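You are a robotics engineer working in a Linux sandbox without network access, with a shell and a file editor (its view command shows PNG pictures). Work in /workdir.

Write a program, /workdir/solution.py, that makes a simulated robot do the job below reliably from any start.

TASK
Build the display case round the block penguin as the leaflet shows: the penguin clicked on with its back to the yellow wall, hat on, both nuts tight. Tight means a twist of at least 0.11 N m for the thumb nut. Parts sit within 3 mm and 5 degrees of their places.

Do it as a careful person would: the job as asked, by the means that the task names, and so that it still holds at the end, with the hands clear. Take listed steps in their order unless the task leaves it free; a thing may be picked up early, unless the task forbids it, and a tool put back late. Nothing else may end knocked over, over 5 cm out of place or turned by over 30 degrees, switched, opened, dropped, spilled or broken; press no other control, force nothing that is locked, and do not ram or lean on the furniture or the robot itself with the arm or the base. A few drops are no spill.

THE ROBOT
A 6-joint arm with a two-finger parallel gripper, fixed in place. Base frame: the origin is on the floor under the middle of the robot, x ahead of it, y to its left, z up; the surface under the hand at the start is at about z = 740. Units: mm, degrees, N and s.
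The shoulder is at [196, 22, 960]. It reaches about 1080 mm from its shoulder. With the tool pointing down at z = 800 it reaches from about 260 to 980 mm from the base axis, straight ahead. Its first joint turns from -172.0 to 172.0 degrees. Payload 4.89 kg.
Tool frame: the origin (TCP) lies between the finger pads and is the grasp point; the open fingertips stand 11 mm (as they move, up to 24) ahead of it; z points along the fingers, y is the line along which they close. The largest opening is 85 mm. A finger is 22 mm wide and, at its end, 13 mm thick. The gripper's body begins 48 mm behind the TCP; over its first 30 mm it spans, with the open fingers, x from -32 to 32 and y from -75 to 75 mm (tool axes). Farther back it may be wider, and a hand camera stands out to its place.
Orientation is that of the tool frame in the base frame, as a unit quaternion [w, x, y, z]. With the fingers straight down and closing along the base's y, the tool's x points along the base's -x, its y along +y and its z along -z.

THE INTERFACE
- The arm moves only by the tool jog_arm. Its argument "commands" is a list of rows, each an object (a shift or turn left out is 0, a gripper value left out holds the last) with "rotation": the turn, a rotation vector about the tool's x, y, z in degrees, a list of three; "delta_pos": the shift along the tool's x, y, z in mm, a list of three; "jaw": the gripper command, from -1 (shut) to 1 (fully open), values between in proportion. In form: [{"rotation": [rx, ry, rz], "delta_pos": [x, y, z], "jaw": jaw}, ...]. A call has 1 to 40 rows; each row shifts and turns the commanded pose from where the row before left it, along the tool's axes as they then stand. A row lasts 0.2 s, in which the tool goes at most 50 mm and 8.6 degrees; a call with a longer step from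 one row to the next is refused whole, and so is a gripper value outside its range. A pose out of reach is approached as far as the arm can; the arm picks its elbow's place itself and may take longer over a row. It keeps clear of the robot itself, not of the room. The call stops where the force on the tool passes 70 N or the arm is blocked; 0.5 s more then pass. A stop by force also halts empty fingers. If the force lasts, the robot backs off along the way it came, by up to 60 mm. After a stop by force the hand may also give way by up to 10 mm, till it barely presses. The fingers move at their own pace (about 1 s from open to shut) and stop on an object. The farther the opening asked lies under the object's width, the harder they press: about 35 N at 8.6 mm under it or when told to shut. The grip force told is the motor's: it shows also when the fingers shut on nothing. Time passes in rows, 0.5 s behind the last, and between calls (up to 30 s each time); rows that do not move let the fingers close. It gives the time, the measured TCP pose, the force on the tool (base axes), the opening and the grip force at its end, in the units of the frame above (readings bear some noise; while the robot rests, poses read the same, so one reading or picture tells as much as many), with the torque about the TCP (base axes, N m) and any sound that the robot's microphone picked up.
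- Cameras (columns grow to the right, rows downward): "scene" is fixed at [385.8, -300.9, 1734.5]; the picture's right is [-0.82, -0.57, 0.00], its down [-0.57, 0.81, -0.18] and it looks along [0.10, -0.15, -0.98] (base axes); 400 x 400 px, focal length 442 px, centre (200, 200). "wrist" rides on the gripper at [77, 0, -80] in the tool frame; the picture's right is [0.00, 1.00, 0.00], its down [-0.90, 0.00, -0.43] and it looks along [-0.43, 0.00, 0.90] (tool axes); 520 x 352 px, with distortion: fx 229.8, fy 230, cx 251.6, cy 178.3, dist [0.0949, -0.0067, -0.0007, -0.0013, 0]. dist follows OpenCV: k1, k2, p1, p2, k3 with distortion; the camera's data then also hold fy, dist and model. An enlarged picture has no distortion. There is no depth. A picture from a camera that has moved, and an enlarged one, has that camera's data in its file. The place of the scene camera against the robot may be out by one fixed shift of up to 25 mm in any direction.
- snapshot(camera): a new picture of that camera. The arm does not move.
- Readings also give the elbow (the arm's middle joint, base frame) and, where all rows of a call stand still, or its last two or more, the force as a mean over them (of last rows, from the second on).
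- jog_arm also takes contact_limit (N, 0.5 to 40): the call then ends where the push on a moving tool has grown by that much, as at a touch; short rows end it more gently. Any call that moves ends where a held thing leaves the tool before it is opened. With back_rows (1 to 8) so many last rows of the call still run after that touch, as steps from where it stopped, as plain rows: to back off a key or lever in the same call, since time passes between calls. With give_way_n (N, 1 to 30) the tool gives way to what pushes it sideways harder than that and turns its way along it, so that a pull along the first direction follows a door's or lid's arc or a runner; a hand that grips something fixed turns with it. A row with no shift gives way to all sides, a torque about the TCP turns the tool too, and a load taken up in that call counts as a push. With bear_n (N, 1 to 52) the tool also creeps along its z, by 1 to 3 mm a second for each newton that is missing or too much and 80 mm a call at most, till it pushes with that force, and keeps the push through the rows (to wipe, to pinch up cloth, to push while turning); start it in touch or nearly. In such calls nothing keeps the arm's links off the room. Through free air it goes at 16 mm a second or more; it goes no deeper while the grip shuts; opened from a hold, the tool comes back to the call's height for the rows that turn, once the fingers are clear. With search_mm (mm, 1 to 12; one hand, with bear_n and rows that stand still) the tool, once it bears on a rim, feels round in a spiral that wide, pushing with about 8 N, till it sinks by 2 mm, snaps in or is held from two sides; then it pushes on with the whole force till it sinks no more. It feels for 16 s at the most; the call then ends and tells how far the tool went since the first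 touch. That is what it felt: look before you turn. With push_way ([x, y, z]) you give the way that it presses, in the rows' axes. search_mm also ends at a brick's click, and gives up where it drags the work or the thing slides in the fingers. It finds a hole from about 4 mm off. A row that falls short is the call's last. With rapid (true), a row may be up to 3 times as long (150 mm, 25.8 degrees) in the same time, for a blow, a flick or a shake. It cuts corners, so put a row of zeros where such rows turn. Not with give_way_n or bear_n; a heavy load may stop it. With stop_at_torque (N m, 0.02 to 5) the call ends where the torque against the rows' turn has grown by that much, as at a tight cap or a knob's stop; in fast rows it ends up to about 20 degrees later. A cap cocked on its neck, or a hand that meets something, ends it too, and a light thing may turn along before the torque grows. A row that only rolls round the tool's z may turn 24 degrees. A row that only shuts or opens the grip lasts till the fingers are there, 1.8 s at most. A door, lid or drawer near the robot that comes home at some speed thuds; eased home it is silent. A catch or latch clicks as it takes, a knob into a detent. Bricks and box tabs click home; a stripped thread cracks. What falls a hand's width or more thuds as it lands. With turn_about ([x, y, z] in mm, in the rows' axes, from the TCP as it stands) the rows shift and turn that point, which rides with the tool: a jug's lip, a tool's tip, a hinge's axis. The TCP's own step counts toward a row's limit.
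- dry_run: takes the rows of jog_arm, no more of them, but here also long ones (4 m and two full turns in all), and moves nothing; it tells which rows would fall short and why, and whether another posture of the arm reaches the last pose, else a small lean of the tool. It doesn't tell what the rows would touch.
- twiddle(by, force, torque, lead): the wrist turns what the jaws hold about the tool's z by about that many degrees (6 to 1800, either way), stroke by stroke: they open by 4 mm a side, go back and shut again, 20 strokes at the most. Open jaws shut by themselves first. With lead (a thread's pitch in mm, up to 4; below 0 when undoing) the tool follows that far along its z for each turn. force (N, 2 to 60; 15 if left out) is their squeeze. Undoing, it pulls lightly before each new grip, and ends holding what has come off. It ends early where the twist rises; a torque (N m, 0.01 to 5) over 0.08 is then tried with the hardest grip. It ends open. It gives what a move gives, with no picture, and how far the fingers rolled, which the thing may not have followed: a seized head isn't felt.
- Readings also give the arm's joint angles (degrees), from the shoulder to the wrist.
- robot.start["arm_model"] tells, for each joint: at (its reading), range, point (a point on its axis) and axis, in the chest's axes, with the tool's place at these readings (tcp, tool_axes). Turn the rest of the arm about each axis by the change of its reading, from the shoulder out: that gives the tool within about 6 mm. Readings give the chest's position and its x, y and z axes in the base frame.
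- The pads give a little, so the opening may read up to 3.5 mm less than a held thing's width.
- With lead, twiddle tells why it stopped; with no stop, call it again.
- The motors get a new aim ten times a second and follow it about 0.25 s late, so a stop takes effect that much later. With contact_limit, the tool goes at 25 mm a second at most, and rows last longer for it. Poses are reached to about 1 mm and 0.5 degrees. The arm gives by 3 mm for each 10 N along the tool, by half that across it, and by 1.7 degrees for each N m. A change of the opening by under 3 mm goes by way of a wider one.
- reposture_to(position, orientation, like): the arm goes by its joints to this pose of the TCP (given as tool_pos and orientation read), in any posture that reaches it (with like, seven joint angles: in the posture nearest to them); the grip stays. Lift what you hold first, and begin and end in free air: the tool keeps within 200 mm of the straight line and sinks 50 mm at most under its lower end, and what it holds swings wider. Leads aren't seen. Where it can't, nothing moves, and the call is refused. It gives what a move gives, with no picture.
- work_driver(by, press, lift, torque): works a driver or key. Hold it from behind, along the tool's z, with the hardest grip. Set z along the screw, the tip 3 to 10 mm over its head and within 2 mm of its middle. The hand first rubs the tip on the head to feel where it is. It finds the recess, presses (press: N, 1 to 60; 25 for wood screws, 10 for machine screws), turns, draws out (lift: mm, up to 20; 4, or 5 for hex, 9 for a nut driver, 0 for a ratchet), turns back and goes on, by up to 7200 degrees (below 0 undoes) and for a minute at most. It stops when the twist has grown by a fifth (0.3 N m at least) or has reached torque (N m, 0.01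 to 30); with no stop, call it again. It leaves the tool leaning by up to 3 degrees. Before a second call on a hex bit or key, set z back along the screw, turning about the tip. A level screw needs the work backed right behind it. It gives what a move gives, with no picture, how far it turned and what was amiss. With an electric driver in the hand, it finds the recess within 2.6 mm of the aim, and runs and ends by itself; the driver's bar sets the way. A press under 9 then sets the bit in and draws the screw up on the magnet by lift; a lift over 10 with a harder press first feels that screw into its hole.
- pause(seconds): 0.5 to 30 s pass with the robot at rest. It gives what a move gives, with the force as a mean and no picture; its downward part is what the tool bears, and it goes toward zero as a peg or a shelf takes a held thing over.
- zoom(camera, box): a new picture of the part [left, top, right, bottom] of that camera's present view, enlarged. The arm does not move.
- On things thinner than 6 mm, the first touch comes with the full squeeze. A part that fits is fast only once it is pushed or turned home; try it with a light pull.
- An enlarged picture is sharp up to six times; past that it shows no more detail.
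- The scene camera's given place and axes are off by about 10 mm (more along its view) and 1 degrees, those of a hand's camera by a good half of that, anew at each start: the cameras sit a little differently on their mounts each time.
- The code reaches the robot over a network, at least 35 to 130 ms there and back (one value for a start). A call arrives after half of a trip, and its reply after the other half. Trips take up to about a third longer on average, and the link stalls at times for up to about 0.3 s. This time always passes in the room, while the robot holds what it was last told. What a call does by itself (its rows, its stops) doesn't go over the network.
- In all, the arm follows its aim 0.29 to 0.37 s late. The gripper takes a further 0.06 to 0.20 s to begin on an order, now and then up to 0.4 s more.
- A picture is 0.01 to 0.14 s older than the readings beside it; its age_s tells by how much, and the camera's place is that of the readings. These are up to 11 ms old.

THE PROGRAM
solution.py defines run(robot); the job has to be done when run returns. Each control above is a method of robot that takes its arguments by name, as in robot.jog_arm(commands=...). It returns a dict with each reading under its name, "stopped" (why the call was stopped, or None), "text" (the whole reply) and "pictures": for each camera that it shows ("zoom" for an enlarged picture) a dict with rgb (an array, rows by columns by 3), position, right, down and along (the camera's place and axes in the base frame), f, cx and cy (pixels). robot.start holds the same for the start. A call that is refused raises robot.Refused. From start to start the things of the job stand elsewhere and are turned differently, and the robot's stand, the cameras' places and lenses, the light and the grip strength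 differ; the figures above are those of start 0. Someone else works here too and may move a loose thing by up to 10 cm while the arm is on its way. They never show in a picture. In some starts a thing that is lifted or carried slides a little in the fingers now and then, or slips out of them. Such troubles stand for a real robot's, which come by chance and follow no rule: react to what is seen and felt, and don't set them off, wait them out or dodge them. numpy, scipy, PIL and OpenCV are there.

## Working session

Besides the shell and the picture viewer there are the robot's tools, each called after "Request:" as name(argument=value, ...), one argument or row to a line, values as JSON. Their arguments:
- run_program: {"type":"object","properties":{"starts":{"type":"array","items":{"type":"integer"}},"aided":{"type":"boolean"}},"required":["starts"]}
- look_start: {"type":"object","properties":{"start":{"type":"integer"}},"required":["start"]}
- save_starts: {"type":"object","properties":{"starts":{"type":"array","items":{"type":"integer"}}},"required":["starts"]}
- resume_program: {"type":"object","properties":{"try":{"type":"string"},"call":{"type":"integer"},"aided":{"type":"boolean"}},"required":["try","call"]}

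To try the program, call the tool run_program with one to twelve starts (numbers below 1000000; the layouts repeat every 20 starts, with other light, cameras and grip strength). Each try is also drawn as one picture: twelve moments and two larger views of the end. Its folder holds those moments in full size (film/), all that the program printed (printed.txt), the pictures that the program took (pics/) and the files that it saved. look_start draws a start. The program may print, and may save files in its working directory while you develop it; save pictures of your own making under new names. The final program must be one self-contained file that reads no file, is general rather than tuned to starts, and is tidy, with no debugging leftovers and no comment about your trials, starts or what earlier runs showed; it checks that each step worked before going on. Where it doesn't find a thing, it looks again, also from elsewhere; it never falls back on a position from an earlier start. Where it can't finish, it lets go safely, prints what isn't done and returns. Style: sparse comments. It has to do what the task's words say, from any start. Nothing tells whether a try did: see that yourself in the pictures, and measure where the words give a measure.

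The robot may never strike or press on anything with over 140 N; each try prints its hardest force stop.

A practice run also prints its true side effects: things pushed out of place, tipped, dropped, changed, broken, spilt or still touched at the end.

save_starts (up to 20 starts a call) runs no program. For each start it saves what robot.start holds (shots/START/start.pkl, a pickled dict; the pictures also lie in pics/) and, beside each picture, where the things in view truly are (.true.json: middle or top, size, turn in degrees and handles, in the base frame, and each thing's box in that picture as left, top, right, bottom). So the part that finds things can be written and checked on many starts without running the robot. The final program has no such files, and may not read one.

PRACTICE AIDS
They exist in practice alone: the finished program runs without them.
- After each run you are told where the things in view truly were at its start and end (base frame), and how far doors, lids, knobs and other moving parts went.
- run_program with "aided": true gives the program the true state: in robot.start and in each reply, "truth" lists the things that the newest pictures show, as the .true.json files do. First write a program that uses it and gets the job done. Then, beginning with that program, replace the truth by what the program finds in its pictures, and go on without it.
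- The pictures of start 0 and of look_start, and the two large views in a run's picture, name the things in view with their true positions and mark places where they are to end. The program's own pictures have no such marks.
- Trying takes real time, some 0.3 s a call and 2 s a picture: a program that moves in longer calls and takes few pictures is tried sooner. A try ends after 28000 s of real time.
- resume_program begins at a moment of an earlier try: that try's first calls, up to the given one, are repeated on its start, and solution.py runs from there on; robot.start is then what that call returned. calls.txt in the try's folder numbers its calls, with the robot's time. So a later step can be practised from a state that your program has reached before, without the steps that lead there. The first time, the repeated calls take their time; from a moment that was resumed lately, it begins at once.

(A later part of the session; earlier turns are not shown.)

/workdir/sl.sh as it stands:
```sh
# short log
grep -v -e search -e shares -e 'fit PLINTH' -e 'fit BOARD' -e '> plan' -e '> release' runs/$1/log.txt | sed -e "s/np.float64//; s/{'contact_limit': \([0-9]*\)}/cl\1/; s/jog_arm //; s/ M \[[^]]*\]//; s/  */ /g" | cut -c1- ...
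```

```bash
cd /workdir && sh sl.sh 037_start40 200 | tail -40
```

```text
[157 347s] > pick right pane
[159 354s] {} -> None [608.7, -258.5, 946.0] F [-0.14, 0.07, -0.33] w 21.2 0.0 
[161 357s] f049 fit PANE v [44] 0.98 n140 d [-0.4 -0.2 -0. 0. 0. -0.1] at [ 604.8 -255.7 746.5] yaw -135.1 tilt 1.8 ERR [-0.2 0.2 -1.1] low -1.7 yaw -0 tilt 2
[163 363s] {} -> None [606.8, -259.2, 843.3] F [-0.62, 0.5, 0.11] w 3.0 16.4 
[164 363s] f050 fit PANE v [45] 0.92 n133 d [ 0.9 -0.4 0. -0.2 -0. 0.3] at [ 604.5 -255.7 746.6] yaw -134.9 tilt 2.3 ERR [-0.1 -0.1 -0.9] low -1.5 yaw 0 tilt 3
[165 365s] > insert right pane
[169 373s] f051 check_hold PANE v [46] 0.97 n147 d [-0. 0.3 -0.1 0.1 0. -0.1] at [ 431.3 -373.7 894. ] yaw -137.2 tilt 0.4 ERR [ 0. 0.5 -1.5] low -1.1 yaw -0 tilt 1
[171 376s] f053 check_hold PANE v [47] 0.97 n147 d [-0. 0. 0.6 0. -0. -0. ] at [ 433.2 -374.8 871.3] yaw -137.3 tilt 0.1 ERR [ 0.3 0.2 -1.2] low -0.8 yaw -0 tilt 0
[173 378s] f055 check_hold PANE v [48] 0.98 n148 d [ 0.1 -0. -0.7 0. -0. 0. ] at [ 432.5 -373.4 869.4] yaw -137.2 tilt 0.1 ERR [-0.4 0.6 -2.1] low -1.6 yaw -0 tilt 0
[177 392s] cl4 -> TOUCH [431.4, -374.5, 863.8] F [0.3, -0.5, 0.5] w 3.0 16.6 
[179 394s] before release [0.46, -0.71, -0.67] [0.03, 0.04, 0.02]
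[180 396s] {} -> None [431.7, -373.3, 864.5] F [0.0, 0.17, -0.1] w 13.8 0.0 
[181 399s] > inspect right pane
[183 402s] {} -> None [427.6, -388.7, 947.8] F [0.01, 0.25, -0.14] w 85.1 0.0 
[187 407s] f058 fit PANE v [49, 50] 0.99 n185 d [0.3 0.3 0.8 0.1 0.1 0.1] at [ 432.3 -373.9 767.3] yaw -137.1 tilt 0.1 ERR [-0.8 0.1 -0.2] low -0.8 yaw -0 tilt 0
[187 407s] placed True
[187 407s] > examine front pane
[193 416s] f059 measure PANE v [51, 52] 0.86 n273 d [-0. 0.5 0.1 -1.7 -0. -0.1] at [ 566. -217.1 746.5] yaw -135.2 tilt 1.7 ERR [ 0.1 -0.2 -1. ] low -1.5 yaw -0 tilt 2
[193 416s] grasp merit 13.0 open 21 at [ 0. 0. 96.] lean 0
[193 416s] > pick front pane
[195 424s] {} -> None [567.1, -219.3, 946.2] F [0.18, 0.07, -0.12] w 20.9 0.2 
[197 428s] f060 fit PANE v [53] 0.93 n191 d [-0.1 -0.4 -0. 0. -0. 0.2] at [ 565.8 -216.8 746.5] yaw -135.1 tilt 1.7 ERR [-0.1 0.2 -1. ] low -1.5 yaw -0 tilt 2
[199 434s] {} -> None [568.0, -219.0, 839.8] F [-0.21, 0.16, 0.02] w 3.0 16.1 
[200 434s] f061 fit PANE v [54] 0.99 n134 d [ 0.7 -0.1 0. -0.1 0. 0.1] at [ 565.8 -216.9 746.8] yaw -134.9 tilt 1.8 ERR [-0. 0.1 -0.7] low -1.3 yaw 0 tilt 2
[201 436s] > insert front pane
[205 444s] f062 check_hold PANE v [55] 0.89 n124 d [-0. 0.2 0. -0. 0. -0.1] at [ 495.9 -376.7 895.5] yaw -47.5 tilt 0.5 ERR [ 0.3 0.2 -1. ] low -0.7 yaw -0 tilt 1
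[207 448s] f064 check_hold PANE v [56] 0.90 n126 d [-0. -0.1 0. -0. 0. -0.1] at [ 497.1 -377.1 869.9] yaw -47.0 tilt 0.1 ERR [ 0.1 0. -1.6] low -1.2 yaw -0 tilt 0
[209 451s] f066 check_hold PANE v [57] 0.97 n136 d [ 0. 0. -0. 0. -0. 0.1] at [ 497.4 -375.9 869.9] yaw -47.3 tilt 0.2 ERR [ 0.3 -0.1 -1.6] low -1.2 yaw -0 tilt 0
[213 464s] cl4 -> TOUCH [498.2, -376.3, 859.7] F [-0.7, -0.5, -0.3] w 3.0 16.3 
[215 467s] before release [0.73, 0.66, -0.55] [0.04, -0.06, 0.01]
[216 468s] {} -> None [497.0, -376.1, 860.8] F [0.05, -0.01, 0.1] w 14.1 0.1 
[217 471s] > inspect front pane
[219 475s] {} -> None [507.6, -389.4, 947.5] F [-0.02, 0.3, 0.28] w 85.2 0.0 
[223 480s] f069 fit PANE v [58, 59] 0.80 n174 d [-0.1 1.4 3.9 -0.9 0.1 -0. ] at [ 498.5 -375.1 770.4] yaw -47.3 tilt 0.9 ERR [3.1 1.3 2.9] low 2.4 yaw -0 tilt 0
[223 480s] placed False
[223 480s] > examine front pane
[229 487s] f070 measure PANE v [60, 61] 0.86 n111 d [ 1. 1.8 -0.3 1. -0. 0.3] at [ 498. -377. 766.9] yaw -47.0 tilt 0.2 ERR [ 2.2 -0.9 -0.6] low -1.1 yaw 0 tilt 0
[229 487s] > inspect front pane
[235 498s] f072 fit PANE v [62, 63] 0.87 n159 d [-0.1 -0.1 0.8 -0.4 -0.3 0.3] at [ 497.3 -376.3 767.3] yaw -46.9 tilt 0.5 ERR [ 1.4 0.2 -0.2] low -0.9 yaw 0 tilt 0
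[235 498s] placed True
```

```bash
cd /workdir && cat src/a_geom.py src/b_models.py src/e_arm.py
```

```text
"""Builds the display case round the block penguin.

Every part is a model of convex solids. The models are found in the wrist camera's pictures by
colour, fitted to their edges, and used again to keep the hand clear of its surroundings.
"""
import contextlib
import copy
import functools
import itertools

import cv2
import numpy as np
from scipy import ndimage
from scipy.spatial import ConvexHull
from scipy.spatial.transform import Rotation


# ---------------------------------------------------------------- geometry

def rot(v):
    return Rotation.from_rotvec(v, degrees=True).as_matrix()


def rotvec(R):
    return Rotation.from_matrix(R[:3, :3]).as_rotvec(degrees=True)


def frame(p=(0, 0, 0), R=None):
    T = np.eye(4)
    T[:3, 3] = p
    if R is not None:
        T[:3, :3] = R
    return T


def shift(x=0.0, y=0.0, z=0.0):
    return frame((x, y, z))


def turn(x=0.0, y=0.0, z=0.0):
    return frame(R=rot([x, y, z]))


def inv(T):
    return frame(-T[:3, :3].T @ T[:3, 3], T[:3, :3].T)


def apply(T, P):
    return np.asarray(P, float) @ T[:3, :3].T + T[:3, 3]


def unit(v):
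    return v / np.maximum(np.linalg.norm(v, axis=-1, keepdims=True), 1e-9)


def wrap(a, period=360.0):
    return (a + period / 2) % period - period / 2


def yaw_of(T):
    return np.degrees(np.arctan2(T[1, 0], T[0, 0]))


def tilt_of(T):
    return np.degrees(np.arccos(np.clip(abs(T[2, 2]), 0, 1)))


def gap(A, B):
    return np.linalg.norm(A[:3, 3] - B[:3, 3])


def lattice(xs, ys):
    return np.stack(np.broadcast_arrays(np.asarray(xs)[None], np.asarray(ys)[:, None], 0.0), -1)


class Solid:
    """A convex piece of one colour."""

    def __init__(self, points, colour, creases=False, edges=True):
        self.points, self.colour, self.creases = np.asarray(points, float), colour, creases
        hull = ConvexHull(self.points)
        eq = hull.equations
        self.planes = eq[np.unique(eq.round(5), axis=0, return_index=True)[1]]
        self.facets = self.points[hull.simplices], eq[:, :3]
        self.edges = [(*self.points[np.delete(hull.simplices[i], k)], eq[i, :3], eq[j, :3])
                      for i in range(len(eq)) for k, j in enumerate(hull.neighbors[i])
                      if edges and i < j and eq[i, :3] @ eq[j, :3] < 0.9999]


def box(x, y, z, colour=None, bevel=0.0, **options):
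    x, y, z = [(-s, s) if np.isscalar(s) else sorted(s) for s in (x, y, z)]
    points = [(a, b, c) for a in x for b in y for c in (z[0], z[1] - bevel)]
    if bevel:
        points += [(a, b, z[1]) for a in (x[0] + bevel, x[1] - bevel) for b in (y[0] + bevel, y[1] - bevel)]
    return Solid(points, colour, **options)


def lathe(x, y, profile, colour, sides=24, **options):
    angles = np.arange(sides) * 2 * np.pi / sides
    return Solid([(x + r * np.cos(a), y + r * np.sin(a), z) for r, z in profile for a in angles], colour, **options)


class Model:
    def __init__(self, solids, step=2.0):
        self.solids = solids
        self.planes = np.vstack([s.planes for s in solids])
        self.starts = np.cumsum([0] + [len(s.planes) for s in solids[:-1]])
        self.colours = np.array([s.colour for s in solids])
        self.corners = np.vstack([s.points for s in solids])
        self.half = np.ptp(self.corners, axis=0) / 2
        self.centre = self.corners.min(0) + self.half
        self.radius = np.linalg.norm(self.corners - self.centre, axis=1).max()
        rows = []
        for i, s in enumerate(solids):
            for a, b, n1, n2 in s.edges:
                length = np.linalg.norm(b - a)
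                count = int(np.clip(length / step + 0.53, 1, 30))
                if length > 0.45:
                    rows += [(*(a + (b - a) * (k + 0.5) / count), *(b - a) / length, *n1, *n2, i, s.creases)
                             for k in range(count)]
        rows = np.array(rows).reshape(-1, 14)
        own = rows[:, 12].astype(int)
        merged = (self.depth(rows[:, :3]) < 0.02) & (self.colours == self.colours[own][:, None])
        self.samples = rows[merged.sum(1) < 2]

    @functools.cache
    def surface(self, spacing):
        """Points spread over the outside, with the normal and the colour at each."""
        rng = np.random.default_rng(0)
        points, normals, colours = [], [], []
        for s in self.solids:
            corners, facing = s.facets
            area = np.linalg.norm(np.cross(corners[:, 1] - corners[:, 0], corners[:, 2] - corners[:, 0]), axis=1) / 2
            count = int(area.sum() / spacing ** 2) + 1
            which = np.searchsorted(np.cumsum(area), (np.arange(count) + 0.5) / count * area.sum())
            points.append((corners[which] * rng.dirichlet([1, 1, 1], count)[..., None]).sum(1))
            normals.append(facing[which])
            colours += [s.colour] * count
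        points, normals = np.vstack(points), np.vstack(normals)
        outside = self.depth(points + 0.1 * normals).min(1) > 0
        return points[outside], normals[outside], np.array(colours)[outside]

    def skin(self):
        """Points along the edges and over the faces, for clearance checks."""
        along = [np.linspace(a, b, int(np.linalg.norm(b - a) / 4) + 2) for s in self.solids for a, b, _, _ in s.edges]
        return np.vstack(along + [self.surface(7.0)[0]])

    def depth(self, P):
        """Signed distance (a lower bound) from each point to each solid."""
        return np.maximum.reduceat(P @ self.planes[:, :3].T + self.planes[:, 3], self.starts, axis=1)

    def cast(self, eye, P, grow=0.0):
        """Where the rays from eye to P (0 to 1) enter each solid; inf where they miss."""
        start = self.planes[:, :3] @ eye + self.planes[:, 3] - grow
        rate = (P - eye) @ self.planes[:, :3].T
        rate[np.abs(rate) < 1e-9] = 1e-9
        t = -start / rate
        enter = np.maximum.reduceat(np.where(rate < 0, t, 0), self.starts, axis=1)
        leave = np.minimum.reduceat(np.where(rate > 0, t, np.inf), self.starts, axis=1)
        return np.where(enter < leave, enter, np.inf)


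# ---------------------------------------------------------------- the parts

RGB = dict(dark=(45, 45, 48), floor=(150, 150, 148), metal=(150, 152, 160), peg=(125, 127, 135), gold=(175, 135, 30),
           red=(150, 35, 35), white=(200, 200, 200), board=(175, 175, 175), wood=(165, 120, 80), pane=(150, 165, 175),
           hole=(25, 22, 20))


@functools.cache
def colour_step(front, behind):
    if not behind:
        return np.zeros(3)
    a, b = np.array(RGB[front], float), np.array(RGB[behind], float)
    d = a - b
    tint = d - d.mean()
    if np.linalg.norm(tint) > 45 and min(a.max(), b.max()) > 100:
        return unit(tint)
    return unit(d) if np.linalg.norm(d) > 110 else np.zeros(3)


def post_solids(x=0.0, y=0.0, z=0.0):
    return [box((x + a * 2.13, x + a * 8.9), (y + b * 2.13, y + b * 8.9), (z, z + 100), 'metal', creases=True)
            for a in (-1, 1) for b in (-1, 1)] + [
        box((x - 5.42, x + 5.42), (y - 5.42, y + 5.42), (z, z + 99.99), 'metal', creases=True)]


def rod(x, y, top):
    return lathe(x, y, [(2.4, BASE), (2.4, top - 1.5), (1.4, top)], 'metal', 12, creases=True)


# The plinth's origin is the middle of its underside; the yellow wall is on its +y side.
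CORNER, BASE, FLOOR, POST_TOP, ROD_TOP = 46.0, 20.0, 24.0, 120.0, 135.4
HEAD, PEG, LID_THICK, LID_TOP = 66.0, 9.5, 5.0, 125.0
PLINTH = Model([box(61.7, 61.7, (0, BASE), 'dark', 0.6), box(44, 36.6, (BASE, FLOOR), 'floor'),
                box(36.6, 44, (BASE, FLOOR - 0.01), 'floor'),
                box(7.75, 7.75, (FLOOR, FLOOR + PEG), 'peg', 1.3, creases=True),
                box(40, (CORNER - 1.5, CORNER + 1.5), (BASE, 119), 'gold')]
               + [s for x in (-CORNER, CORNER)
                  for s in (*post_solids(x, CORNER, BASE), rod(x, CORNER, 126), rod(x, -CORNER, ROD_TOP))], 2.5)
PENGUIN = Model([box(24.6, 16.5, (0, 42.6), 'dark'), box(16.5, 16.5, (41, HEAD + 0.5), 'dark'),
                 box(7.75, 7.75, (HEAD + 0.5, 75.8), 'peg', 1.3), box(8.6, (-24.1, -16.5), (47.5, 53.6), 'gold'),
                 box(15.5, (-16.6, -16.5), (6, 40), 'white', edges=False)]
                + [s for a in (-1, 1) for s in (box((a * 7.3, a * 24.6), (-24.1, -16.5), (0, 5.5), 'gold'),
                                                box((a * 24, a * 32.6), 8, (18, 37.2), 'dark'))], 1.5)
HAT = Model([box(16.5, 16.5, (0, 18), 'red'), box(8.6, 8.6, (18, 24), 'white')], 1.0)
POST = Model(post_solids(), 1.5)
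PANE = Model([box(40, 1.5, (0, 99), 'pane', creases=True)], 0.3)
LID = Model([box(58, 58, (0, LID_THICK), 'dark'), lathe(0, 0, [(12.9, LID_THICK), (12.9, 25)], 'dark', edges=False),
             lathe(0, 0, [(13, 25), (13, 26), (12, 27)], 'gold')])
CLOSED = Model(PLINTH.solids + [Solid(s.points + [0, 0, POST_TOP], s.colour) for s in LID.solids], 2.5)
NUT = Model([lathe(0, 0, [(11.2, 4), (11.2, 14)], 'gold', 32),
             lathe(0, 0, [(5.6, 0), (5.6, 4)], 'gold', creases=True),
             lathe(0, 0, [(2.6, -0.05), (2.6, 14.05)], 'hole', creases=True)], 1.0)

# The work board's origin is the middle of its top; +y points away from the robot, to the leaflet.
BOARD_THICK, BOARD_HALF, RACK_HEIGHT = 8.0, np.array([300.0, 155.0]), 20.0
SLOTS, PINS = [(-200, 0), (-200, -55), (-200, -110)], [(190, -100), (260, -100)]
RACKS = Model([box((x - 44.8, x + 44.8), (y + s * 2.4, y + s * 11.8), (0, RACK_HEIGHT), 'wood')
               for x, y in SLOTS for s in (-1, 1)]
              + [lathe(x, y, [(2.4, 0), (2.4, RACK_HEIGHT)], 'metal', 6, edges=False) for x, y in PINS], 3.0)
BOARD = Model([box(*BOARD_HALF, (-BOARD_THICK, 0), 'board')] + RACKS.solids, 6.0)
PATCH = Model([box(60, 60, (0, 18), 'metal', creases=True)], 6.0)


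def surroundings(foot=0.0, slope=0.0):
    """The table, the board, the strip beside it and the leaning leaflet, whose foot is at y = foot + slope * x."""
    leaflet = [(x, max(180, foot + slope * x) + y, z) for x in range(-340, 351, 30)
               for y, z in ((0, -BOARD_THICK), (135, 262), (270, 262), (270, -BOARD_THICK))]
    return Model([box(2000, 2000, (-100, -BOARD_THICK)), box(*BOARD_HALF, (-BOARD_THICK, 0)),
                  box((345, 700), 400, (-BOARD_THICK, 45)), Solid(leaflet, None)], 1e3)


def tip_reach(opening):
    """How far the fingertips stand ahead of the TCP."""
    return np.sqrt(57.0 ** 2 - (opening / 2 - 5.2) ** 2) - 32.3


@functools.cache
def hand_model(opening, with_camera=True):
    y, z = opening / 2, tip_reach(opening)
    solids = [box(32, 45, (-85, -48)), box(39, 42, (-260, -78))]
    if with_camera:
        solids += [box((62, 102), 18, (-112, -80)), box((30, 70), 5, (-112, -98)), box((-54, 0), 21, (-140, -81.5))]
    for s in (-1, 1):
        solids += [box(11, (s * y, s * (y + 7.5)), (z - 38, z)),
                   Solid([(a, s * (y + b), z - c) for a in (-11, 11)
                          for b, c in ((7, 4), (13.5, 4), (33, 45), (7, 45))], None),
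                   box(14, (s * (y + 10), s * (y + 33)), (z - 58, z - 39)),
                   box(13.5, (s * 60, s * 75), (-95, -33), bevel=3),
                   Solid([(a, s * (b + c), d) for a in (-19.5, 19.5) for c in (-6, 6)
                          for b, d in ((y + 7.5, z - 38), (y + 7.5, z - 46), (12.7, -78))], None)]
    return Model(solids, step=1e3)


WRIST = Model([box((-48, 160), 55, (-300, -190))], 1e3)
FOREARM = Model([Solid([(x, y, z + rise) for x, rise in ((46, 0), (-46, 0), (-200, 46))
                        for y in (-190, -50) for z in (-46, 46)], None)], 1e3)


def clearance(model, T, things, enough=12.0):
    """A lower bound of the distance between the model and the things."""
    for other, U in things:
        for a, b, M in ((model, other, inv(T) @ U), (other, model, inv(U) @ T)):
            if enough < 0 or (np.abs(apply(M, b.centre) - a.centre) > a.half + b.radius + enough).any():
                break
            P = apply(M, b.skin)
            P = P[(np.abs(P - a.centre) < a.half + enough).all(1)]
            if not len(P):
                break
            enough = min(enough, a.depth(P).min())
    return enough


# ---------------------------------------------------------------- the arm and its camera

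DOWN = frame(R=np.diag([-1.0, 1.0, -1.0]))
WRIST_BACK, WRIST_RANGE, SPAN = 242.0, 168.0, 797.0


class Failed(Exception):
    pass


class Stuck(Exception):
    """Trying again would not help."""


class Moved(Failed):
    """The plinth is not where it was."""


def facing(p, heading, pitch=0.0):
    """The hand pointing down with its camera looking along heading; pitch raises the view."""
    return shift(*p) @ turn(z=heading) @ DOWN @ turn(y=-pitch)


def raised(T, dz):
    return shift(z=dz) @ T


def lean_of(T):
    return np.degrees(np.arccos(np.clip(-T[2, 2], -1, 1)))


def jaw_for(opening):
    return float(np.clip(opening / 42.5 - 1, -1, 1))


class Arm:
    def __init__(self, robot):
        self.robot = robot
        self.read(robot.start)
        self.aim = self.at.copy()
        model = robot.start['arm_model']
        self.pivot = np.array(model['point'][0][:2])
        self.side = (np.array(model['tcp'][:2]) - self.pivot) @ model['axis'][1][:2]
        self.shoulder_height = robot.start['chest position'][2]

    def read(self, reply):
        w, x, y, z = reply['orientation']
        self.at = frame(reply['tool_pos'], Rotation.from_quat([x, y, z, w]).as_matrix())
        self.opening, self.stopped = reply['grip_width'], reply['stopped']
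        self.force, self.squeeze = np.array(reply.get('mean force', reply['force'])), reply['grip_force']
        self.heard = str(reply.get('heard') or '')
        return reply

    def azimuth(self, p, way):
        """The first joint's angle for the hand at p, pointing that way."""
        x, y = (p - WRIST_BACK * way)[:2] - self.pivot
        return np.arctan2(y, x) - np.arcsin(np.clip(self.side / np.hypot(x, y), -1, 1))

    def unrolled(self, p, way):
        """The hand at p, pointing that way, with the last joint at zero."""
        angle = self.azimuth(p, way)
        axis = np.array([-np.sin(angle), np.cos(angle), 0])
        along = unit(axis - way * (axis @ way))
        return frame(p, np.c_[np.cross(along, way), along, way])

    def links(self, T):
        """The wrist and the forearm's end, with their poses."""
        U, angle = self.unrolled(T[:3, 3], T[:3, 2]), self.azimuth(T[:3, 3], T[:3, 2])
        return [(WRIST, U), (FOREARM, shift(*apply(U, [100, 0, -WRIST_BACK])) @ turn(z=np.degrees(angle)))]

    def roll(self, T):
        return yaw_of(inv(self.unrolled(T[:3, 3], T[:3, 2])) @ T)

    def stretch(self, T):
        """How far the arm's upper two links have to span."""
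        wrist = apply(self.unrolled(T[:3, 3], T[:3, 2]), [100, 0, -WRIST_BACK])
        out = np.sqrt(max(((wrist[:2] - self.pivot) ** 2).sum() - self.side ** 2, 0))
        return np.hypot(out, wrist[2] - self.shoulder_height)

    def reaches(self, T):
        return abs(self.roll(T)) < WRIST_RANGE and 200 < self.stretch(T) < SPAN

    def rows(self, start, goal, step):
        """Rows along a straight line, on which the last joint keeps within its range."""
        ends = np.array([[*T[:3, 3], *T[:3, 2], self.roll(T)] for T in (start, goal)])
        for count in itertools.count(int(max(gap(start, goal) / step, np.ptp(ends[:, 6]) / 12)) + 1):
            poses = [self.unrolled(s[:3], unit(s[3:6])) @ turn(z=s[6]) for s in np.linspace(*ends, count + 1)]
            steps = [inv(a) @ b for a, b in zip(poses, poses[1:])]
            if max(np.linalg.norm(rotvec(D)) for D in steps) < 8.4:
                return [dict(delta_pos=D[:3, 3].tolist(), rotation=rotvec(D).tolist()) for D in steps]

    def move(self, *poses, step=40.0, settle=1, opening=None, **options):
        """Goes through the poses; False if the arm was stopped on the way."""
        rows = [row for a, b in zip((self.aim, *poses), poses) for row in self.rows(a, b, step)]
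        rows += [{}] * settle
        if opening is not None:
            rows[0]['jaw'] = jaw_for(opening)
        heard = ''
        for i in range(0, len(rows), 40):
            self.read(self.robot.jog_arm(commands=rows[i:i + 40], **options))
            heard += self.heard
            if self.stopped:
                break
        self.heard = heard
        self.aim = self.at.copy() if self.stopped or 'bear_n' in options else poses[-1].copy()
        return not self.stopped

    def grip(self, opening):
        self.read(self.robot.jog_arm(commands=[dict(jaw=jaw_for(opening)), {}, {}]))


class Camera:
    """The wrist camera: on_hand is its stated mount, error what calibration adds to that."""

    def __init__(self, robot, arm):
        self.robot, self.arm = robot, arm
        self.lens = robot.start['pictures']['wrist']
        self.on_hand, self.readings = inv(arm.at) @ stated_pose(self.lens), 1
        self.error, self.blank = np.eye(4), View(self.lens, self, arm.opening)

    @property
    def mount(self):
        return self.on_hand @ self.error

    def pose_for(self, target, distance, heading, pitch=0.0):
        """The hand's pose that puts the target on the camera's axis."""
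        T = facing((0, 0, 0), heading, pitch)
        return shift(*(target - apply(T @ self.mount, [0, 0, distance]))) @ T

    def preview(self, hand, opening):
        view = copy.copy(self.blank)
        view.stated, view.opening = hand @ self.on_hand, opening
        return view

    def shoot(self, points=None, margin=6.0):
        """An enlarged picture that takes in these points, or the whole view."""
        lens, arm = self.lens, self.arm
        size = np.array(lens['rgb'].shape[1::-1], float)
        low, high = 0 * size, size
        if points is not None:
            X = apply(inv(arm.at @ self.mount), points)
            X[:, 2] = np.maximum(X[:, 2], 20)
            xy = X[:, :2] / X[:, 2:]
            r2 = np.minimum((xy ** 2).sum(1, keepdims=True), 2)
            uv = xy * (1 + lens['dist'][0] * r2 + lens['dist'][1] * r2 ** 2) * lens['f'] + [lens['cx'], lens['cy']]
            pad = margin * lens['f'] / X[:, 2:]
            low, high = np.clip((uv - pad).min(0), 0, size), np.clip((uv + pad).max(0), 0, size)
        half = size / 2 * np.clip(((high - low) / size).max(), 1 / 6, 0.96)
        middle = np.clip((low + high) / 2, half, size - half)
        reply = self.robot.zoom(camera='wrist', box=[int(round(v)) for v in (*(middle - half), *(middle + half))])
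        view = View(reply['pictures']['zoom'], self, arm.opening)
        if self.readings < 12:
            self.readings += 1
            D = inv(view.hand) @ arm.at
            self.on_hand = frame(-D[:3, 3] / self.readings, rot(-rotvec(D) / self.readings)) @ self.on_hand
        arm.aim = view.hand  # a picture tells the hand's pose more finely than the arm's readings do
        return view
```

```bash
cd /workdir && cat src/f_bench.py
```

```text
# ---------------------------------------------------------------- keeping track of what is where

ALOFT, OPEN = 175.0, 85
SYMMETRY = {PLINTH: 360, PENGUIN: 360, HAT: 90, POST: 90, PANE: 180, LID: 90, NUT: 15}
FALLS = {PLINTH: [], HAT: [(90, 0), (180, 0), (150, 0)],
         PENGUIN: [(0, 90), (0, -90), (180, 0)] + [(s * tilt, 0) for s in (-1, 1) for tilt in (65, 90, 115)],
         POST: [(90, 0), (70, 0), (45, 0), (20, 0)], PANE: [(0, 90)] + [(tilt, 0) for tilt in range(15, 91, 15)],
         LID: [(25, 0), (-25, 0), (0, 25), (0, -25), (160, 0)], NUT: [(90, 0), (180, 0)]}
SEARCH_ORDER = [LID, PLINTH, HAT, PENGUIN, NUT, POST, PANE]
FAINT, LEAST_SHARE = (POST, PANE), {POST: 0.72, PANE: 0.72, PENGUIN: 0.57, HAT: 0.4}


def attitudes(model, fallen):
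    """The ways the model may stand, and with fallen also lie or lean."""
    return ([rot([0, 0, yaw]) for yaw in range(0, SYMMETRY[model], 15)]
            + [rot([0, 0, yaw]) @ rot([*tilt, 0]) for tilt in FALLS[model] * fallen for yaw in range(0, 360, 15)])


def level_pivot(model, T):
    """The model's middle with the base's axes, in the model's frame."""
    return inv(T) @ shift(*apply(T, model.centre))


def distance(model, T, U):
    return np.linalg.norm((T - U) @ [*model.centre, 1])


class Part:
    def __init__(self, name, model, seat=None, entry=0.0):
        """seat is its place on the plinth, entry the height above that at which it engages."""
        self.name, self.model, self.seat, self.entry = name, model, seat, entry
        self.T = self.near = self.doubted = None
        self.placed = self.fallen = False

    def lose(self, near=None):
        self.T, self.near, self.fallen = None, apply(self.T, self.model.centre) if near is None else near, True


class Bench:
    def __init__(self, robot):
        self.robot, self.arm = robot, Arm(robot)
        self.camera = Camera(robot, self.arm)
        self.plinth = Part('plinth', PLINTH)
        sides = dict(left=-CORNER, right=CORNER)
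        self.parts = [
            Part('penguin', PENGUIN, shift(z=FLOOR + 1), PEG), Part('hat', HAT, shift(z=FLOOR + 1 + HEAD), PEG),
            *[Part(f'{side} post', POST, shift(x, -CORNER, BASE), ROD_TOP - BASE) for side, x in sides.items()],
            *[Part(f'{side} pane', PANE, shift(x, 0, BASE) @ turn(z=90), POST_TOP - BASE) for side, x in sides.items()],
            Part('front pane', PANE, shift(0, -CORNER, BASE), POST_TOP - BASE),
            Part('lid', LID, shift(z=POST_TOP), ROD_TOP - POST_TOP),
            *[Part(f'{side} nut', NUT, shift(x, -CORNER, LID_TOP), ROD_TOP - LID_TOP) for side, x in sides.items()]]
        self.lid = self.parts[-3]
        self.board, self.white, self.keep_out = None, None, surroundings()
        self.held = self.hold = None

    def things(self, *without):
        return [(RACKS, self.board)] + [(p.model, p.T) for p in (self.plinth, *self.parts)
                                        if p.T is not None and p is not self.held and p not in without]

    def load(self, hand):
        return [(self.held.model, hand @ self.hold)] if self.held else []

    def blockers(self, hand, *without):
        return [t for t in self.things(*without) + self.load(hand) * (self.held not in without) if t[0] is not PANE]

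    def set_pose(self, part, T):
        if part is self.plinth and part.T is not None:
            for p in self.parts:
                if p.T is not None and np.abs((inv(part.T) @ p.T)[:2, 3]).max() < 55:
                    p.T = T @ inv(part.T) @ p.T
        part.T = T

    def case(self):
        return CLOSED if self.lid.placed else PLINTH

    def stations(self, model):
        return [self.board @ shift(*p) for p in {POST: PINS, PANE: SLOTS}.get(model, [])]

    # ------------------------------------------------------------ getting about

    def aloft(self, T, extra=0.0):
        lowest = min(apply(U, m.corners)[:, 2].min() for m, U in [(hand_model(0), T), *self.load(T)])
        T = raised(T, max(0, self.board[2, 3] + ALOFT + extra - lowest))
        for _ in range(12):
            if self.arm.stretch(T) > SPAN:
                T = shift(*-10 * unit(T[:2, 3])) @ T
        return T

    def possible(self, T, opening):
        """Whether the arm reaches the pose and keeps off the table and what stands round the board."""
        def clear(P, U):
            return (self.keep_out.depth(apply(inv(self.board) @ U, P)).min(0) > [2.3, 2.3, 5, 5]).all()

        hand = hand_model(opening)
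        return (clear(hand.corners, T) and self.arm.reaches(T) and clear(hand.skin, T)
                and all(clear(link.corners, U) for link, U in self.arm.links(T)))

    def first_possible(self, poses):
        return itertools.islice((T for T in poses if self.possible(T, OPEN)), 1)

    def travel(self, goal, opening=None):
        arm = self.arm
        extra = 25.0 * (arm.aim[:3, 2] @ goal[:3, 2] < 0.9 and self.held is not None)
        up, over = self.aloft(arm.aim, extra), self.aloft(goal, extra)
        if not (arm.move(up, step=20, settle=0) and arm.move(over, settle=3, opening=opening)
                and (gap(over, goal) < 0.1 or arm.move(goal, step=5, contact_limit=8))):
            raise Failed(arm.stopped)

    def view_pose(self, target, heading, pitch, distance=200.0):
        T = self.camera.pose_for(target, distance, heading, pitch)
        way = (T @ self.camera.mount)[:3, 2]
        return shift(*way * (self.aloft(T)[2, 3] - T[2, 3] + 0.2) / way[2]) @ T

    def look(self, T, points=None, margin=6.0):
        self.travel(T, None if self.held else OPEN)
        return self.camera.shoot(points, margin)

    def sight(self, hand, opening, model, T, others):
        return len(visible_edges(model, T, self.camera.preview(hand, opening), others, 'board')[0])

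    def close_views(self, model, T, points, margin, part=None, count=2):
        """Pictures of the model's place from ways that differ and are little hidden."""
        opening, middle = round(self.arm.opening) if self.held else OPEN, apply(T, model.centre)
        poses = [self.view_pose(middle, heading, pitch) for heading in range(0, 360, 30) for pitch in (-14, 6)]
        poses = [U for U in poses if self.possible(U, opening)]
        seen = np.array([self.sight(U, opening, model, T, self.blockers(U, part)) for U in poses], float)
        views = []
        while len(views) < count and poses:
            rolls = np.array([abs(self.arm.roll(U) - self.arm.roll(self.arm.aim)) for U in poses])
            views.append(self.look(poses[np.argmax(seen * (1 - rolls / 900))], points, margin))
            other = [(U @ self.camera.mount)[:3, 2] @ views[-1].pose[:3, 2] < 0.88 for U in poses]
            poses, seen = list(itertools.compress(poses, other)), seen[other]
        return views

    # ------------------------------------------------------------ finding things

    def find_board(self):
        scene, level = self.robot.start['pictures']['scene'], 748.0
        middle = scene['position'] + scene['along'] * (level - scene['position'][2]) / scene['along'][2]
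        heading = np.degrees(np.arctan2(middle[1], middle[0]))
        for aside in (0, 200, -200):
            target = apply(shift(*middle) @ turn(z=heading), [40, 40 + aside, 0])
            self.arm.move(self.camera.pose_for(target, 500, heading, -4), settle=3, opening=OPEN)
            view = self.camera.shoot()
            score, self.board = match_board(Shades(view, guess_white(view)), target)
            if score > 0.3:
                spots = view.project(apply(self.board, lattice(range(-280, 281, 20), range(-140, 141, 20))))
                self.white = np.median(sample(view.smooth, spots)[view.inside(spots)], axis=0)
                views = self.wide_views(0)
                fit = fit_edges(BOARD, self.board, views, [10, 10, 8, 0, 0, 2], 20, ground='wood')
                self.board = fit_edges(BOARD, fit.T, views, [4, 4, 4, 0, 0, 1], 8, ground='wood').T
                if fit.good(0.35):
                    return views
        raise Stuck('the work board was not found')

    def wide_views(self, attempt, xs=(-220, 0, 220)):
        heading, y = [(90, 30), (-60, -30), (-120, -30), (30, 0), (150, 0)][attempt % 5]
        views = []
        for x in xs:
            poses = [self.view_pose(apply(self.board, [x, y, 0]), yaw_of(self.board) + h, -14, 350)
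                     for h in (heading, heading + 30, heading - 30, 90)]
            views += [self.look(T) for T in self.first_possible(poses)]
        return views

    def spots(self, xs, ys):
        """Points of a lattice in the board's frame, on the board or on the table beside it."""
        P = lattice(xs, ys).reshape(-1, 3)
        P[(np.abs(P[:, :2]) > BOARD_HALF).any(1), 2] = -BOARD_THICK
        return apply(self.board, P)

    def spots_round(self, middle, reach, step, fallen):
        """Places round a point; what has fallen may also lie on other things or on top of the case."""
        x, y = apply(inv(self.board), middle)[:2]
        spots = self.spots(np.arange(x - reach, x + reach, step), np.arange(y - reach, y + reach, step))
        on_case = np.abs(apply(inv(self.plinth.T), spots)[:, :2]).max(1) < 75
        return np.vstack([spots, spots + [0, 0, FLOOR - 2], spots[on_case] + [0, 0, LID_TOP]]) if fallen else spots

    def shades(self, views, known):
        return [Shades(v, self.white, known, self.load(v.hand)) for v in views]

    def shape(self, part):
        """The part's model; for the plinth, with what is already on it."""
        on = [p for p in self.parts if p.placed and p.model is not PANE and part is self.plinth]
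        solids = [Solid(apply(p.seat, s.points), s.colour) for p in on for s in p.model.solids]
        return Model(part.model.solids + solids, 1e3) if on else part.model

    def ways(self, part):
        """The part's attitudes; the closed case, alike from all sides, is taken to have turned little."""
        closed = part is self.plinth and self.lid.placed
        return [R for R in attitudes(part.model, part.fallen) if not closed or R[:, 0] @ part.T[:3, 0] > 0.8]

    def survey(self, views, missing=None, not_at=()):
        """Searches the pictures for every loose part that is not where it was."""
        loose = [p for p in (self.plinth, *self.parts) if not p.placed and p is not self.held]
        loose.sort(key=lambda p: SEARCH_ORDER.index(p.model))
        known, lost = [(p.model, p.T) for p in self.parts if p.placed and p.model is PANE], []
        for part in loose:
            model, trusted = self.shape(part), part.model in (PLINTH, *FAINT)
            if part.T is not None and part is not missing and (
                    trusted or likeness(model, part.T[None], self.shades(views, known))[0] > 0.6):
                known.append((model, part.T))
            else:
                lost.append((part, model))
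        for part, model in lost:
            step, side = model.radius / 4.5, 620 if part.fallen else 335
            spots = self.spots(np.arange(-side, side, step), np.arange(-200, 260 if part.fallen else 176, step))
            for T in not_at if part is missing else ():
                spots = spots[np.linalg.norm((spots - apply(T, model.centre))[:, :2], axis=1) > model.radius]
            found = search(model, self.ways(part), spots, self.shades(views, known), 8)
            if found and found[0][0] > 0.3:
                self.set_pose(part, found[0][1])
                known.append((model, part.T))

    def above_ground(self, model, T):
        """The height of the model's lowest point over the board or the table under it."""
        P = apply(inv(self.board) @ T, model.corners)
        return (P[:, 2] + BOARD_THICK * (np.abs(P[:, :2]) > BOARD_HALF - 3).any(1)).min()

    def rest(self, model, T, slack=1.0):
        """The pose laid flat on the board or the table if it is nearly so, else None."""
        up = T[:3, np.abs(T[2, :3]).argmax()]
        middle, lean = shift(*apply(T, model.centre)), np.degrees(np.cross(up * np.sign(up[2]), [0, 0, 1]))
        T = middle @ turn(*lean) @ inv(middle) @ T
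        height = self.above_ground(model, T)
        propped = np.degrees(BOARD_THICK / 2 / model.half[np.abs(T[2, :3]) < 0.5].max())
        flat = np.linalg.norm(lean) < slack * max(0.55 * propped, 2.2) and abs(height) < slack * 2.5
        return raised(T, -height) if flat else None

    def variants(self, model, T):
        """Starting poses for an edge fit, from a rough pose of a fallen part."""
        poses = [T]
        if model is POST:
            level = np.degrees(np.arctan2(T[2, 1], T[2, 0]))
            poses = [T @ turn(z=level + roll) for roll in (0, 30, 60)]
        flats = [self.rest(model, U, 7) for U in poses[:1 if tilt_of(T) > 45 else 3]]
        if model is NUT:  # its colour tells nothing of how it lies
            flats += [shift(*apply(T, [0, 0, 9])) @ U @ shift(z=-9)
                      for U in (np.eye(4), turn(x=180), frame(R=T[:3, :3]) @ turn(x=180))]
        return poses + [U for U in flats if U is not None]

    def measure(self, part, starts, views, rough=False):
        """The best edge fit from any of these poses."""
        model, others, fits = part.model, self.blockers(views[0].hand, part, self.held), []
        racked = model is PANE and not part.fallen
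        for T in starts:
            pivot = level_pivot(model, T)
            if rough:
                T = fit_edges(model, T, views, [6, 6, 4, 5, 5, 5], 12, pivot, others).T
            fit = fit_edges(model, T, views, [3, 3, 0.3 if racked else 2, 3, 3, 4], 5, pivot, others)
            fits.append(fit_edges(model, fit.T, views, [1, 1, 0.3 if racked else 1, 2, 2, 2], 2, pivot, others))
        fit = max(fits, key=Fit.merit)
        flat = self.rest(model, fit.T)
        if flat is not None and not (model is PANE and tilt_of(flat) < 45):
            fit = fit_edges(model, flat, views, [1, 1, 0.3, 0, 0, 2], 2, level_pivot(model, flat), others)
        return fit

    def convincing(self, part, fit):
        """Whether the fit is good, not sunk in the ground, and not another part of the same kind."""
        apart = [distance(m, T, fit.T) > 9 for m, T in self.things(part) if m is part.model]
        sunk = part.fallen and self.above_ground(part.model, fit.T) < -2 - part.model.radius / 30
        return fit.good(LEAST_SHARE.get(part.model, 0.5)) and all(apart) and not sunk

    def best_of(self, part, found, views):
        """The best edge fit from a search's finds, and from poses scattered round the best of these."""
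        def rank(fit):
            return self.convincing(part, fit), fit.merit() * fit.share

        fits, rng = [], np.random.default_rng(0)
        for _, T in found:
            fits.append(self.measure(part, self.variants(part.model, T), views, True))
            if fits[-1].good(0.9, 100) and part.model in FAINT:
                break
        best = max(fits, key=rank, default=None)
        for _ in range(10):
            if best and best.good(0.33) and not best.good(LEAST_SHARE.get(part.model, 0.5) + 0.15):
                pivot, jolt = level_pivot(part.model, best.T), rng.normal(size=3) * part.model.radius / 12
                T = best.T @ pivot @ frame(jolt, rot(rng.normal(size=3) * 7)) @ inv(pivot)
                best = max(best, self.measure(part, [T], views, True), key=rank)
        return best

    def examine(self, part, just_seen=False):
        """Looks closely where the part is thought to be; True if it is there."""
        views = self.close_views(part.model, part.T, apply(part.T, part.model.corners), 22, part)
        if not views:
            return False
        fit = self.measure(part, [part.T], views)
        confirmed = just_seen and fit.good(0.55) and distance(part.model, fit.T, part.T) < 3
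        if not fit.good(0.8) or part.model is PENGUIN:
            shades = self.shades(views, self.things(part, *(self.parts if part is self.plinth else [])))
            spots = self.spots_round(apply(part.T, part.model.centre), 29, 3.5, part.fallen)
            found = search(self.shape(part), self.ways(part), spots, shades, 5, 8)
            if part.fallen:
                fit = self.best_of(part, [(0, fit.T)] + found[:3], views)
            else:
                fit = self.measure(part, [fit.T] + [T for _, T in found], views)
        if self.convincing(part, fit):
            self.set_pose(part, fit.T)
        return self.convincing(part, fit) or confirmed

    def hunt(self, part, middle):
        """Searches round a point for the part, however it may lie."""
        model, T, part.fallen = part.model, shift(*middle[:2], self.board[2, 3]), True
        views = self.close_views(PATCH, T, apply(T, box(110, 110, (0, 60)).points), 0, part, 3)
        if not views:
            return False
        spots = self.spots_round(middle, 130, max(model.radius / 7, 4), True)
        found = search(model, self.ways(part), spots, self.shades(views, self.things(part)), 6, 12)
        fit = self.best_of(part, [f for f in found[:4] if f[0] > 0.25], views)
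        part.T = fit.T if fit and fit.good(0.6 if model in FAINT else 0.35) else None
        return part.T is not None and self.examine(part, self.convincing(part, fit))

    def track_plinth(self, views):
        """Follows the plinth as it is nudged."""
        plinth = self.plinth
        others = self.blockers(views[0].hand, plinth, *[self.lid] * self.lid.placed)
        fit = fit_edges(self.case(), plinth.T, views, [0.7, 0.7, 0, 0, 0, 0.5], 1.5, others=others)
        if not fit.good(0.7, 30):
            wider = fit_edges(self.case(), plinth.T, views, [2, 2, 0, 0, 0, 1.5], 5, others=others)
            fit = wider if wider.merit() > 1.25 * fit.merit() else fit
        if fit.good(0.5, 30):
            self.set_pose(plinth, fit.T)
        elif fit.count > 30 * fit.share or not fit.count:
            raise Moved('the plinth has moved')

    def locate(self, part):
        """Finds the part where it was, else round there, else anywhere on and by the board."""
        if part.T is not None:
            if self.examine(part):
                return
            part.near = apply(part.T, part.model.centre)
        if part.near is not None and (part.fallen or part.model in FAINT) and self.hunt(part, part.near):
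            return
        not_at = []
        for attempt in range(0 if part.model in FAINT else 3):
            self.survey(self.wide_views(attempt, range(-440, 441, 220) if part.fallen else (-220, 0, 220)), part, not_at)
            if part.T is not None and self.examine(part):
                return
            not_at += [part.T] * (part.T is not None)
            part.fallen |= attempt > 0 and part is not self.plinth
        tiles = list(self.spots(np.linspace(-280, 280, 5), (-90, 90))) * (part is not self.plinth)
        if part.near is not None:
            tiles.sort(key=lambda p: np.linalg.norm(p - part.near))
        if not any(self.hunt(part, middle) for middle in tiles):
            raise Stuck(f'the {part.name} was not found')

    def find_leaflet(self):
        """Finds the leaflet's foot as the line where the table's wood ends."""
        view = self.look(self.view_pose(apply(self.board, [0, 205, 0]), yaw_of(self.board) + 90, 5, 350))
        s = Shades(view, self.white)
        wood, shown = s.maps[SHADES['wood']].ravel(), s.open[SHADES['wood']].ravel()
        foot, slope, x = np.meshgrid(np.arange(185, 260, 1.5), np.arange(-0.25, 0.25, 0.01), np.arange(-300, 301, 10))
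        P = np.stack([x, foot + slope * x, 0 * x - BOARD_THICK], -1)
        before, beyond = (s.pixels(apply(inv(view.pose) @ self.board @ shift(y=y), P)) for y in (-3, 3))
        score = (wood[before] * (shown - wood)[beyond]).sum(2, keepdims=True)
        best = np.unravel_index(score.argmax(), score.shape)
        if score.max() > 18:
            self.keep_out = surroundings(foot[best] - 4, slope[best])

    def look_round(self, part):
        """Brings the other loose parts up to date, and what is next to this one closely."""
        T = part.T
        if (inv(self.board) @ T)[1, 3] > 40:
            self.find_leaflet()
        self.survey(self.wide_views(0))
        part.T = T
        for other in self.parts:
            if other is not part and not other.placed and other.T is not None and gap(other.T, T) < 110:
                self.examine(other)

    def swap(self, part):
        """Makes the next loose part of the same kind stand for this one; taking that may free this one too."""
        alike = [p for p in self.parts if p.model is part.model and not p.placed]
        states = [(p.T, p.near, p.fallen) for p in alike]
        for p, state in zip(alike, states[1:] + states[:1]):
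            p.T, p.near, p.fallen = state

    def calibrate(self, wide):
        """Corrects the camera's mount from pictures of the plinth taken in many attitudes."""
        plinth, views, board_pixel = self.plinth, [], wide[0].project(self.board[:3, 3])
        middle = apply(plinth.T, [0, 0, 55])
        outward = np.degrees(np.arctan2(middle[1], middle[0]))
        for heading, pitch, aside in ((0, 22, 0), (0, -26, 0), (-80, -22, 90), (-80, 12, -70), (-150, -5, 0),
                                      (80, -22, -90), (100, 12, 50)):
            poses = [self.aloft(self.view_pose(middle, outward + heading + h, pitch) @ shift(y=aside))
                     for h in (0, 25, -25, 50, -50)]
            views += [self.look(T, apply(plinth.T, PLINTH.corners), 18) for T in self.first_possible(poses)]
        others = self.blockers(None, plinth)
        fits = [(fit_edges(PLINTH, plinth.T, [v], [8, 8, 8, 0, 0, 3], 18, others=others), v) for v in views]
        fits = [(fit.T, v) for fit, v in fits if fit.good(0.6, 200)]
        if len(fits) < 4:
            return False
        # each picture shows the plinth displaced by the mount's error, turned as the camera is
        A = np.vstack([np.c_[np.eye(3), -v.pose[:3, :3]] for _, v in fits] + [0.1 * np.eye(6)[3:]])
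        x = np.linalg.lstsq(A, np.concatenate([T[:3, 3] for T, _ in fits] + [np.zeros(3)]), rcond=None)[0]
        self.camera.error, T = shift(*x[3:]), frame(x[:3], fits[0][0][:3, :3])
        for reach in (6, 1.5):
            fit = fit_edges(PLINTH, T, [v for _, v in fits], [6, 6, 8, 0, 0, 3], reach, others=others, calibrate=True)
            T = fit.T
        if not fit.good(0.65, 500):
            self.camera.error = np.eye(4)
            return False
        plinth.T, self.board[:3, 3] = T, wide[0].on_plane(board_pixel, T[2, 3])
        for reach in (15, 4):
            self.board = fit_edges(BOARD, self.board, wide, [6, 6, 0, 0, 0, 1], reach, ground='wood').T
        return True

    def reset_parts(self):
        stations = {model: iter(self.stations(model)) for model in SYMMETRY}
        for part in self.parts:
            part.T = next(stations[part.model], None)

    def take_stock(self):
        views, not_at = self.find_board(), []
        for attempt in range(1, 5):
            self.reset_parts()
            self.survey(views, self.plinth, not_at[1:])
            if self.plinth.T is not None and self.calibrate(views):
                self.reset_parts()
                return self.survey(views)
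            not_at += [self.plinth.T] * (self.plinth.T is not None)
            views = self.wide_views(attempt)
        raise Stuck('the plinth was not found')
```

```bash
cd /workdir && cat e28.py; cat s2.sh; cat sl.sh; ls runs/037_start40 | head -20; tail -30 runs/037_start40/printed.txt | cut -c1-250
```

```text
import pickle,glob,sys,numpy as np,re
for run in sys.argv[1:]:
  for d in sorted(glob.glob(f'runs/{run}*')):
    out={0:[],1:[]};pl=None
    for f in sorted(glob.glob(d+'/v[0-9]*.pkl')):
        tr=pickle.load(open(f,'rb'))['truth'] or []
        for t in tr:
            if t['name']=='case plinth': pl=t
        if pl is None: continue
        for t in tr:
            if t['name']=='corner post' and abs(t['foot_top_z'][0]-768)<2:
                a=np.radians(pl['yaw']);dx=np.array(t['centre'][:2])-pl['centre'][:2];x=dx@[np.cos(a),np.sin(a)]
                e=(t['yaw']-pl['yaw']+45)%90-45;k=int(x>0)
                if not out[k] or abs(out[k][-1][1]-e)>0.7: out[k].append((int(f[-7:-4]),round(e,1)))
    print(d,out)
python3 sm.py $1 | sed -e 's/ [mPhI][6-9][0-9]\b//g; s/ [mPhI]100//g; s/!f[0-9]*([^)]*)/!/g; s/!\+/!/g; s/\[[0-9]*\]\( \|$\|!\)/\1/g' | cut -c1-${2:-420}
# short log
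grep -v -e search -e shares -e 'fit PLINTH' -e 'fit BOARD' -e '> plan' -e '> release' runs/$1/log.txt | sed -e "s/np.float64//; s/{'contact_limit': \([0-9]*\)}/cl\1/; s/jog_arm //; s/ M \[[^]]*\]//; s/  */ /g" | cut -c1-${2:-190}
calls.txt
f001_BOARD.jpg
f002_BOARD.jpg
f003_PLINTH.jpg
f004_PLINTH.jpg
f005_PLINTH.jpg
f006_PLINTH.jpg
f007_PLINTH.jpg
f008_PLINTH.jpg
f009_PLINTH.jpg
f010_PLINTH.jpg
f011_PLINTH.jpg
f012_BOARD.jpg
f013_BOARD.jpg
f014_POST.jpg
f015_POST.jpg
f016_POST.jpg
f017_POST.jpg
f018_PLINTH.jpg
f019_POST.jpg
Not done: []
cpu 75 wall 680 pics 63
```

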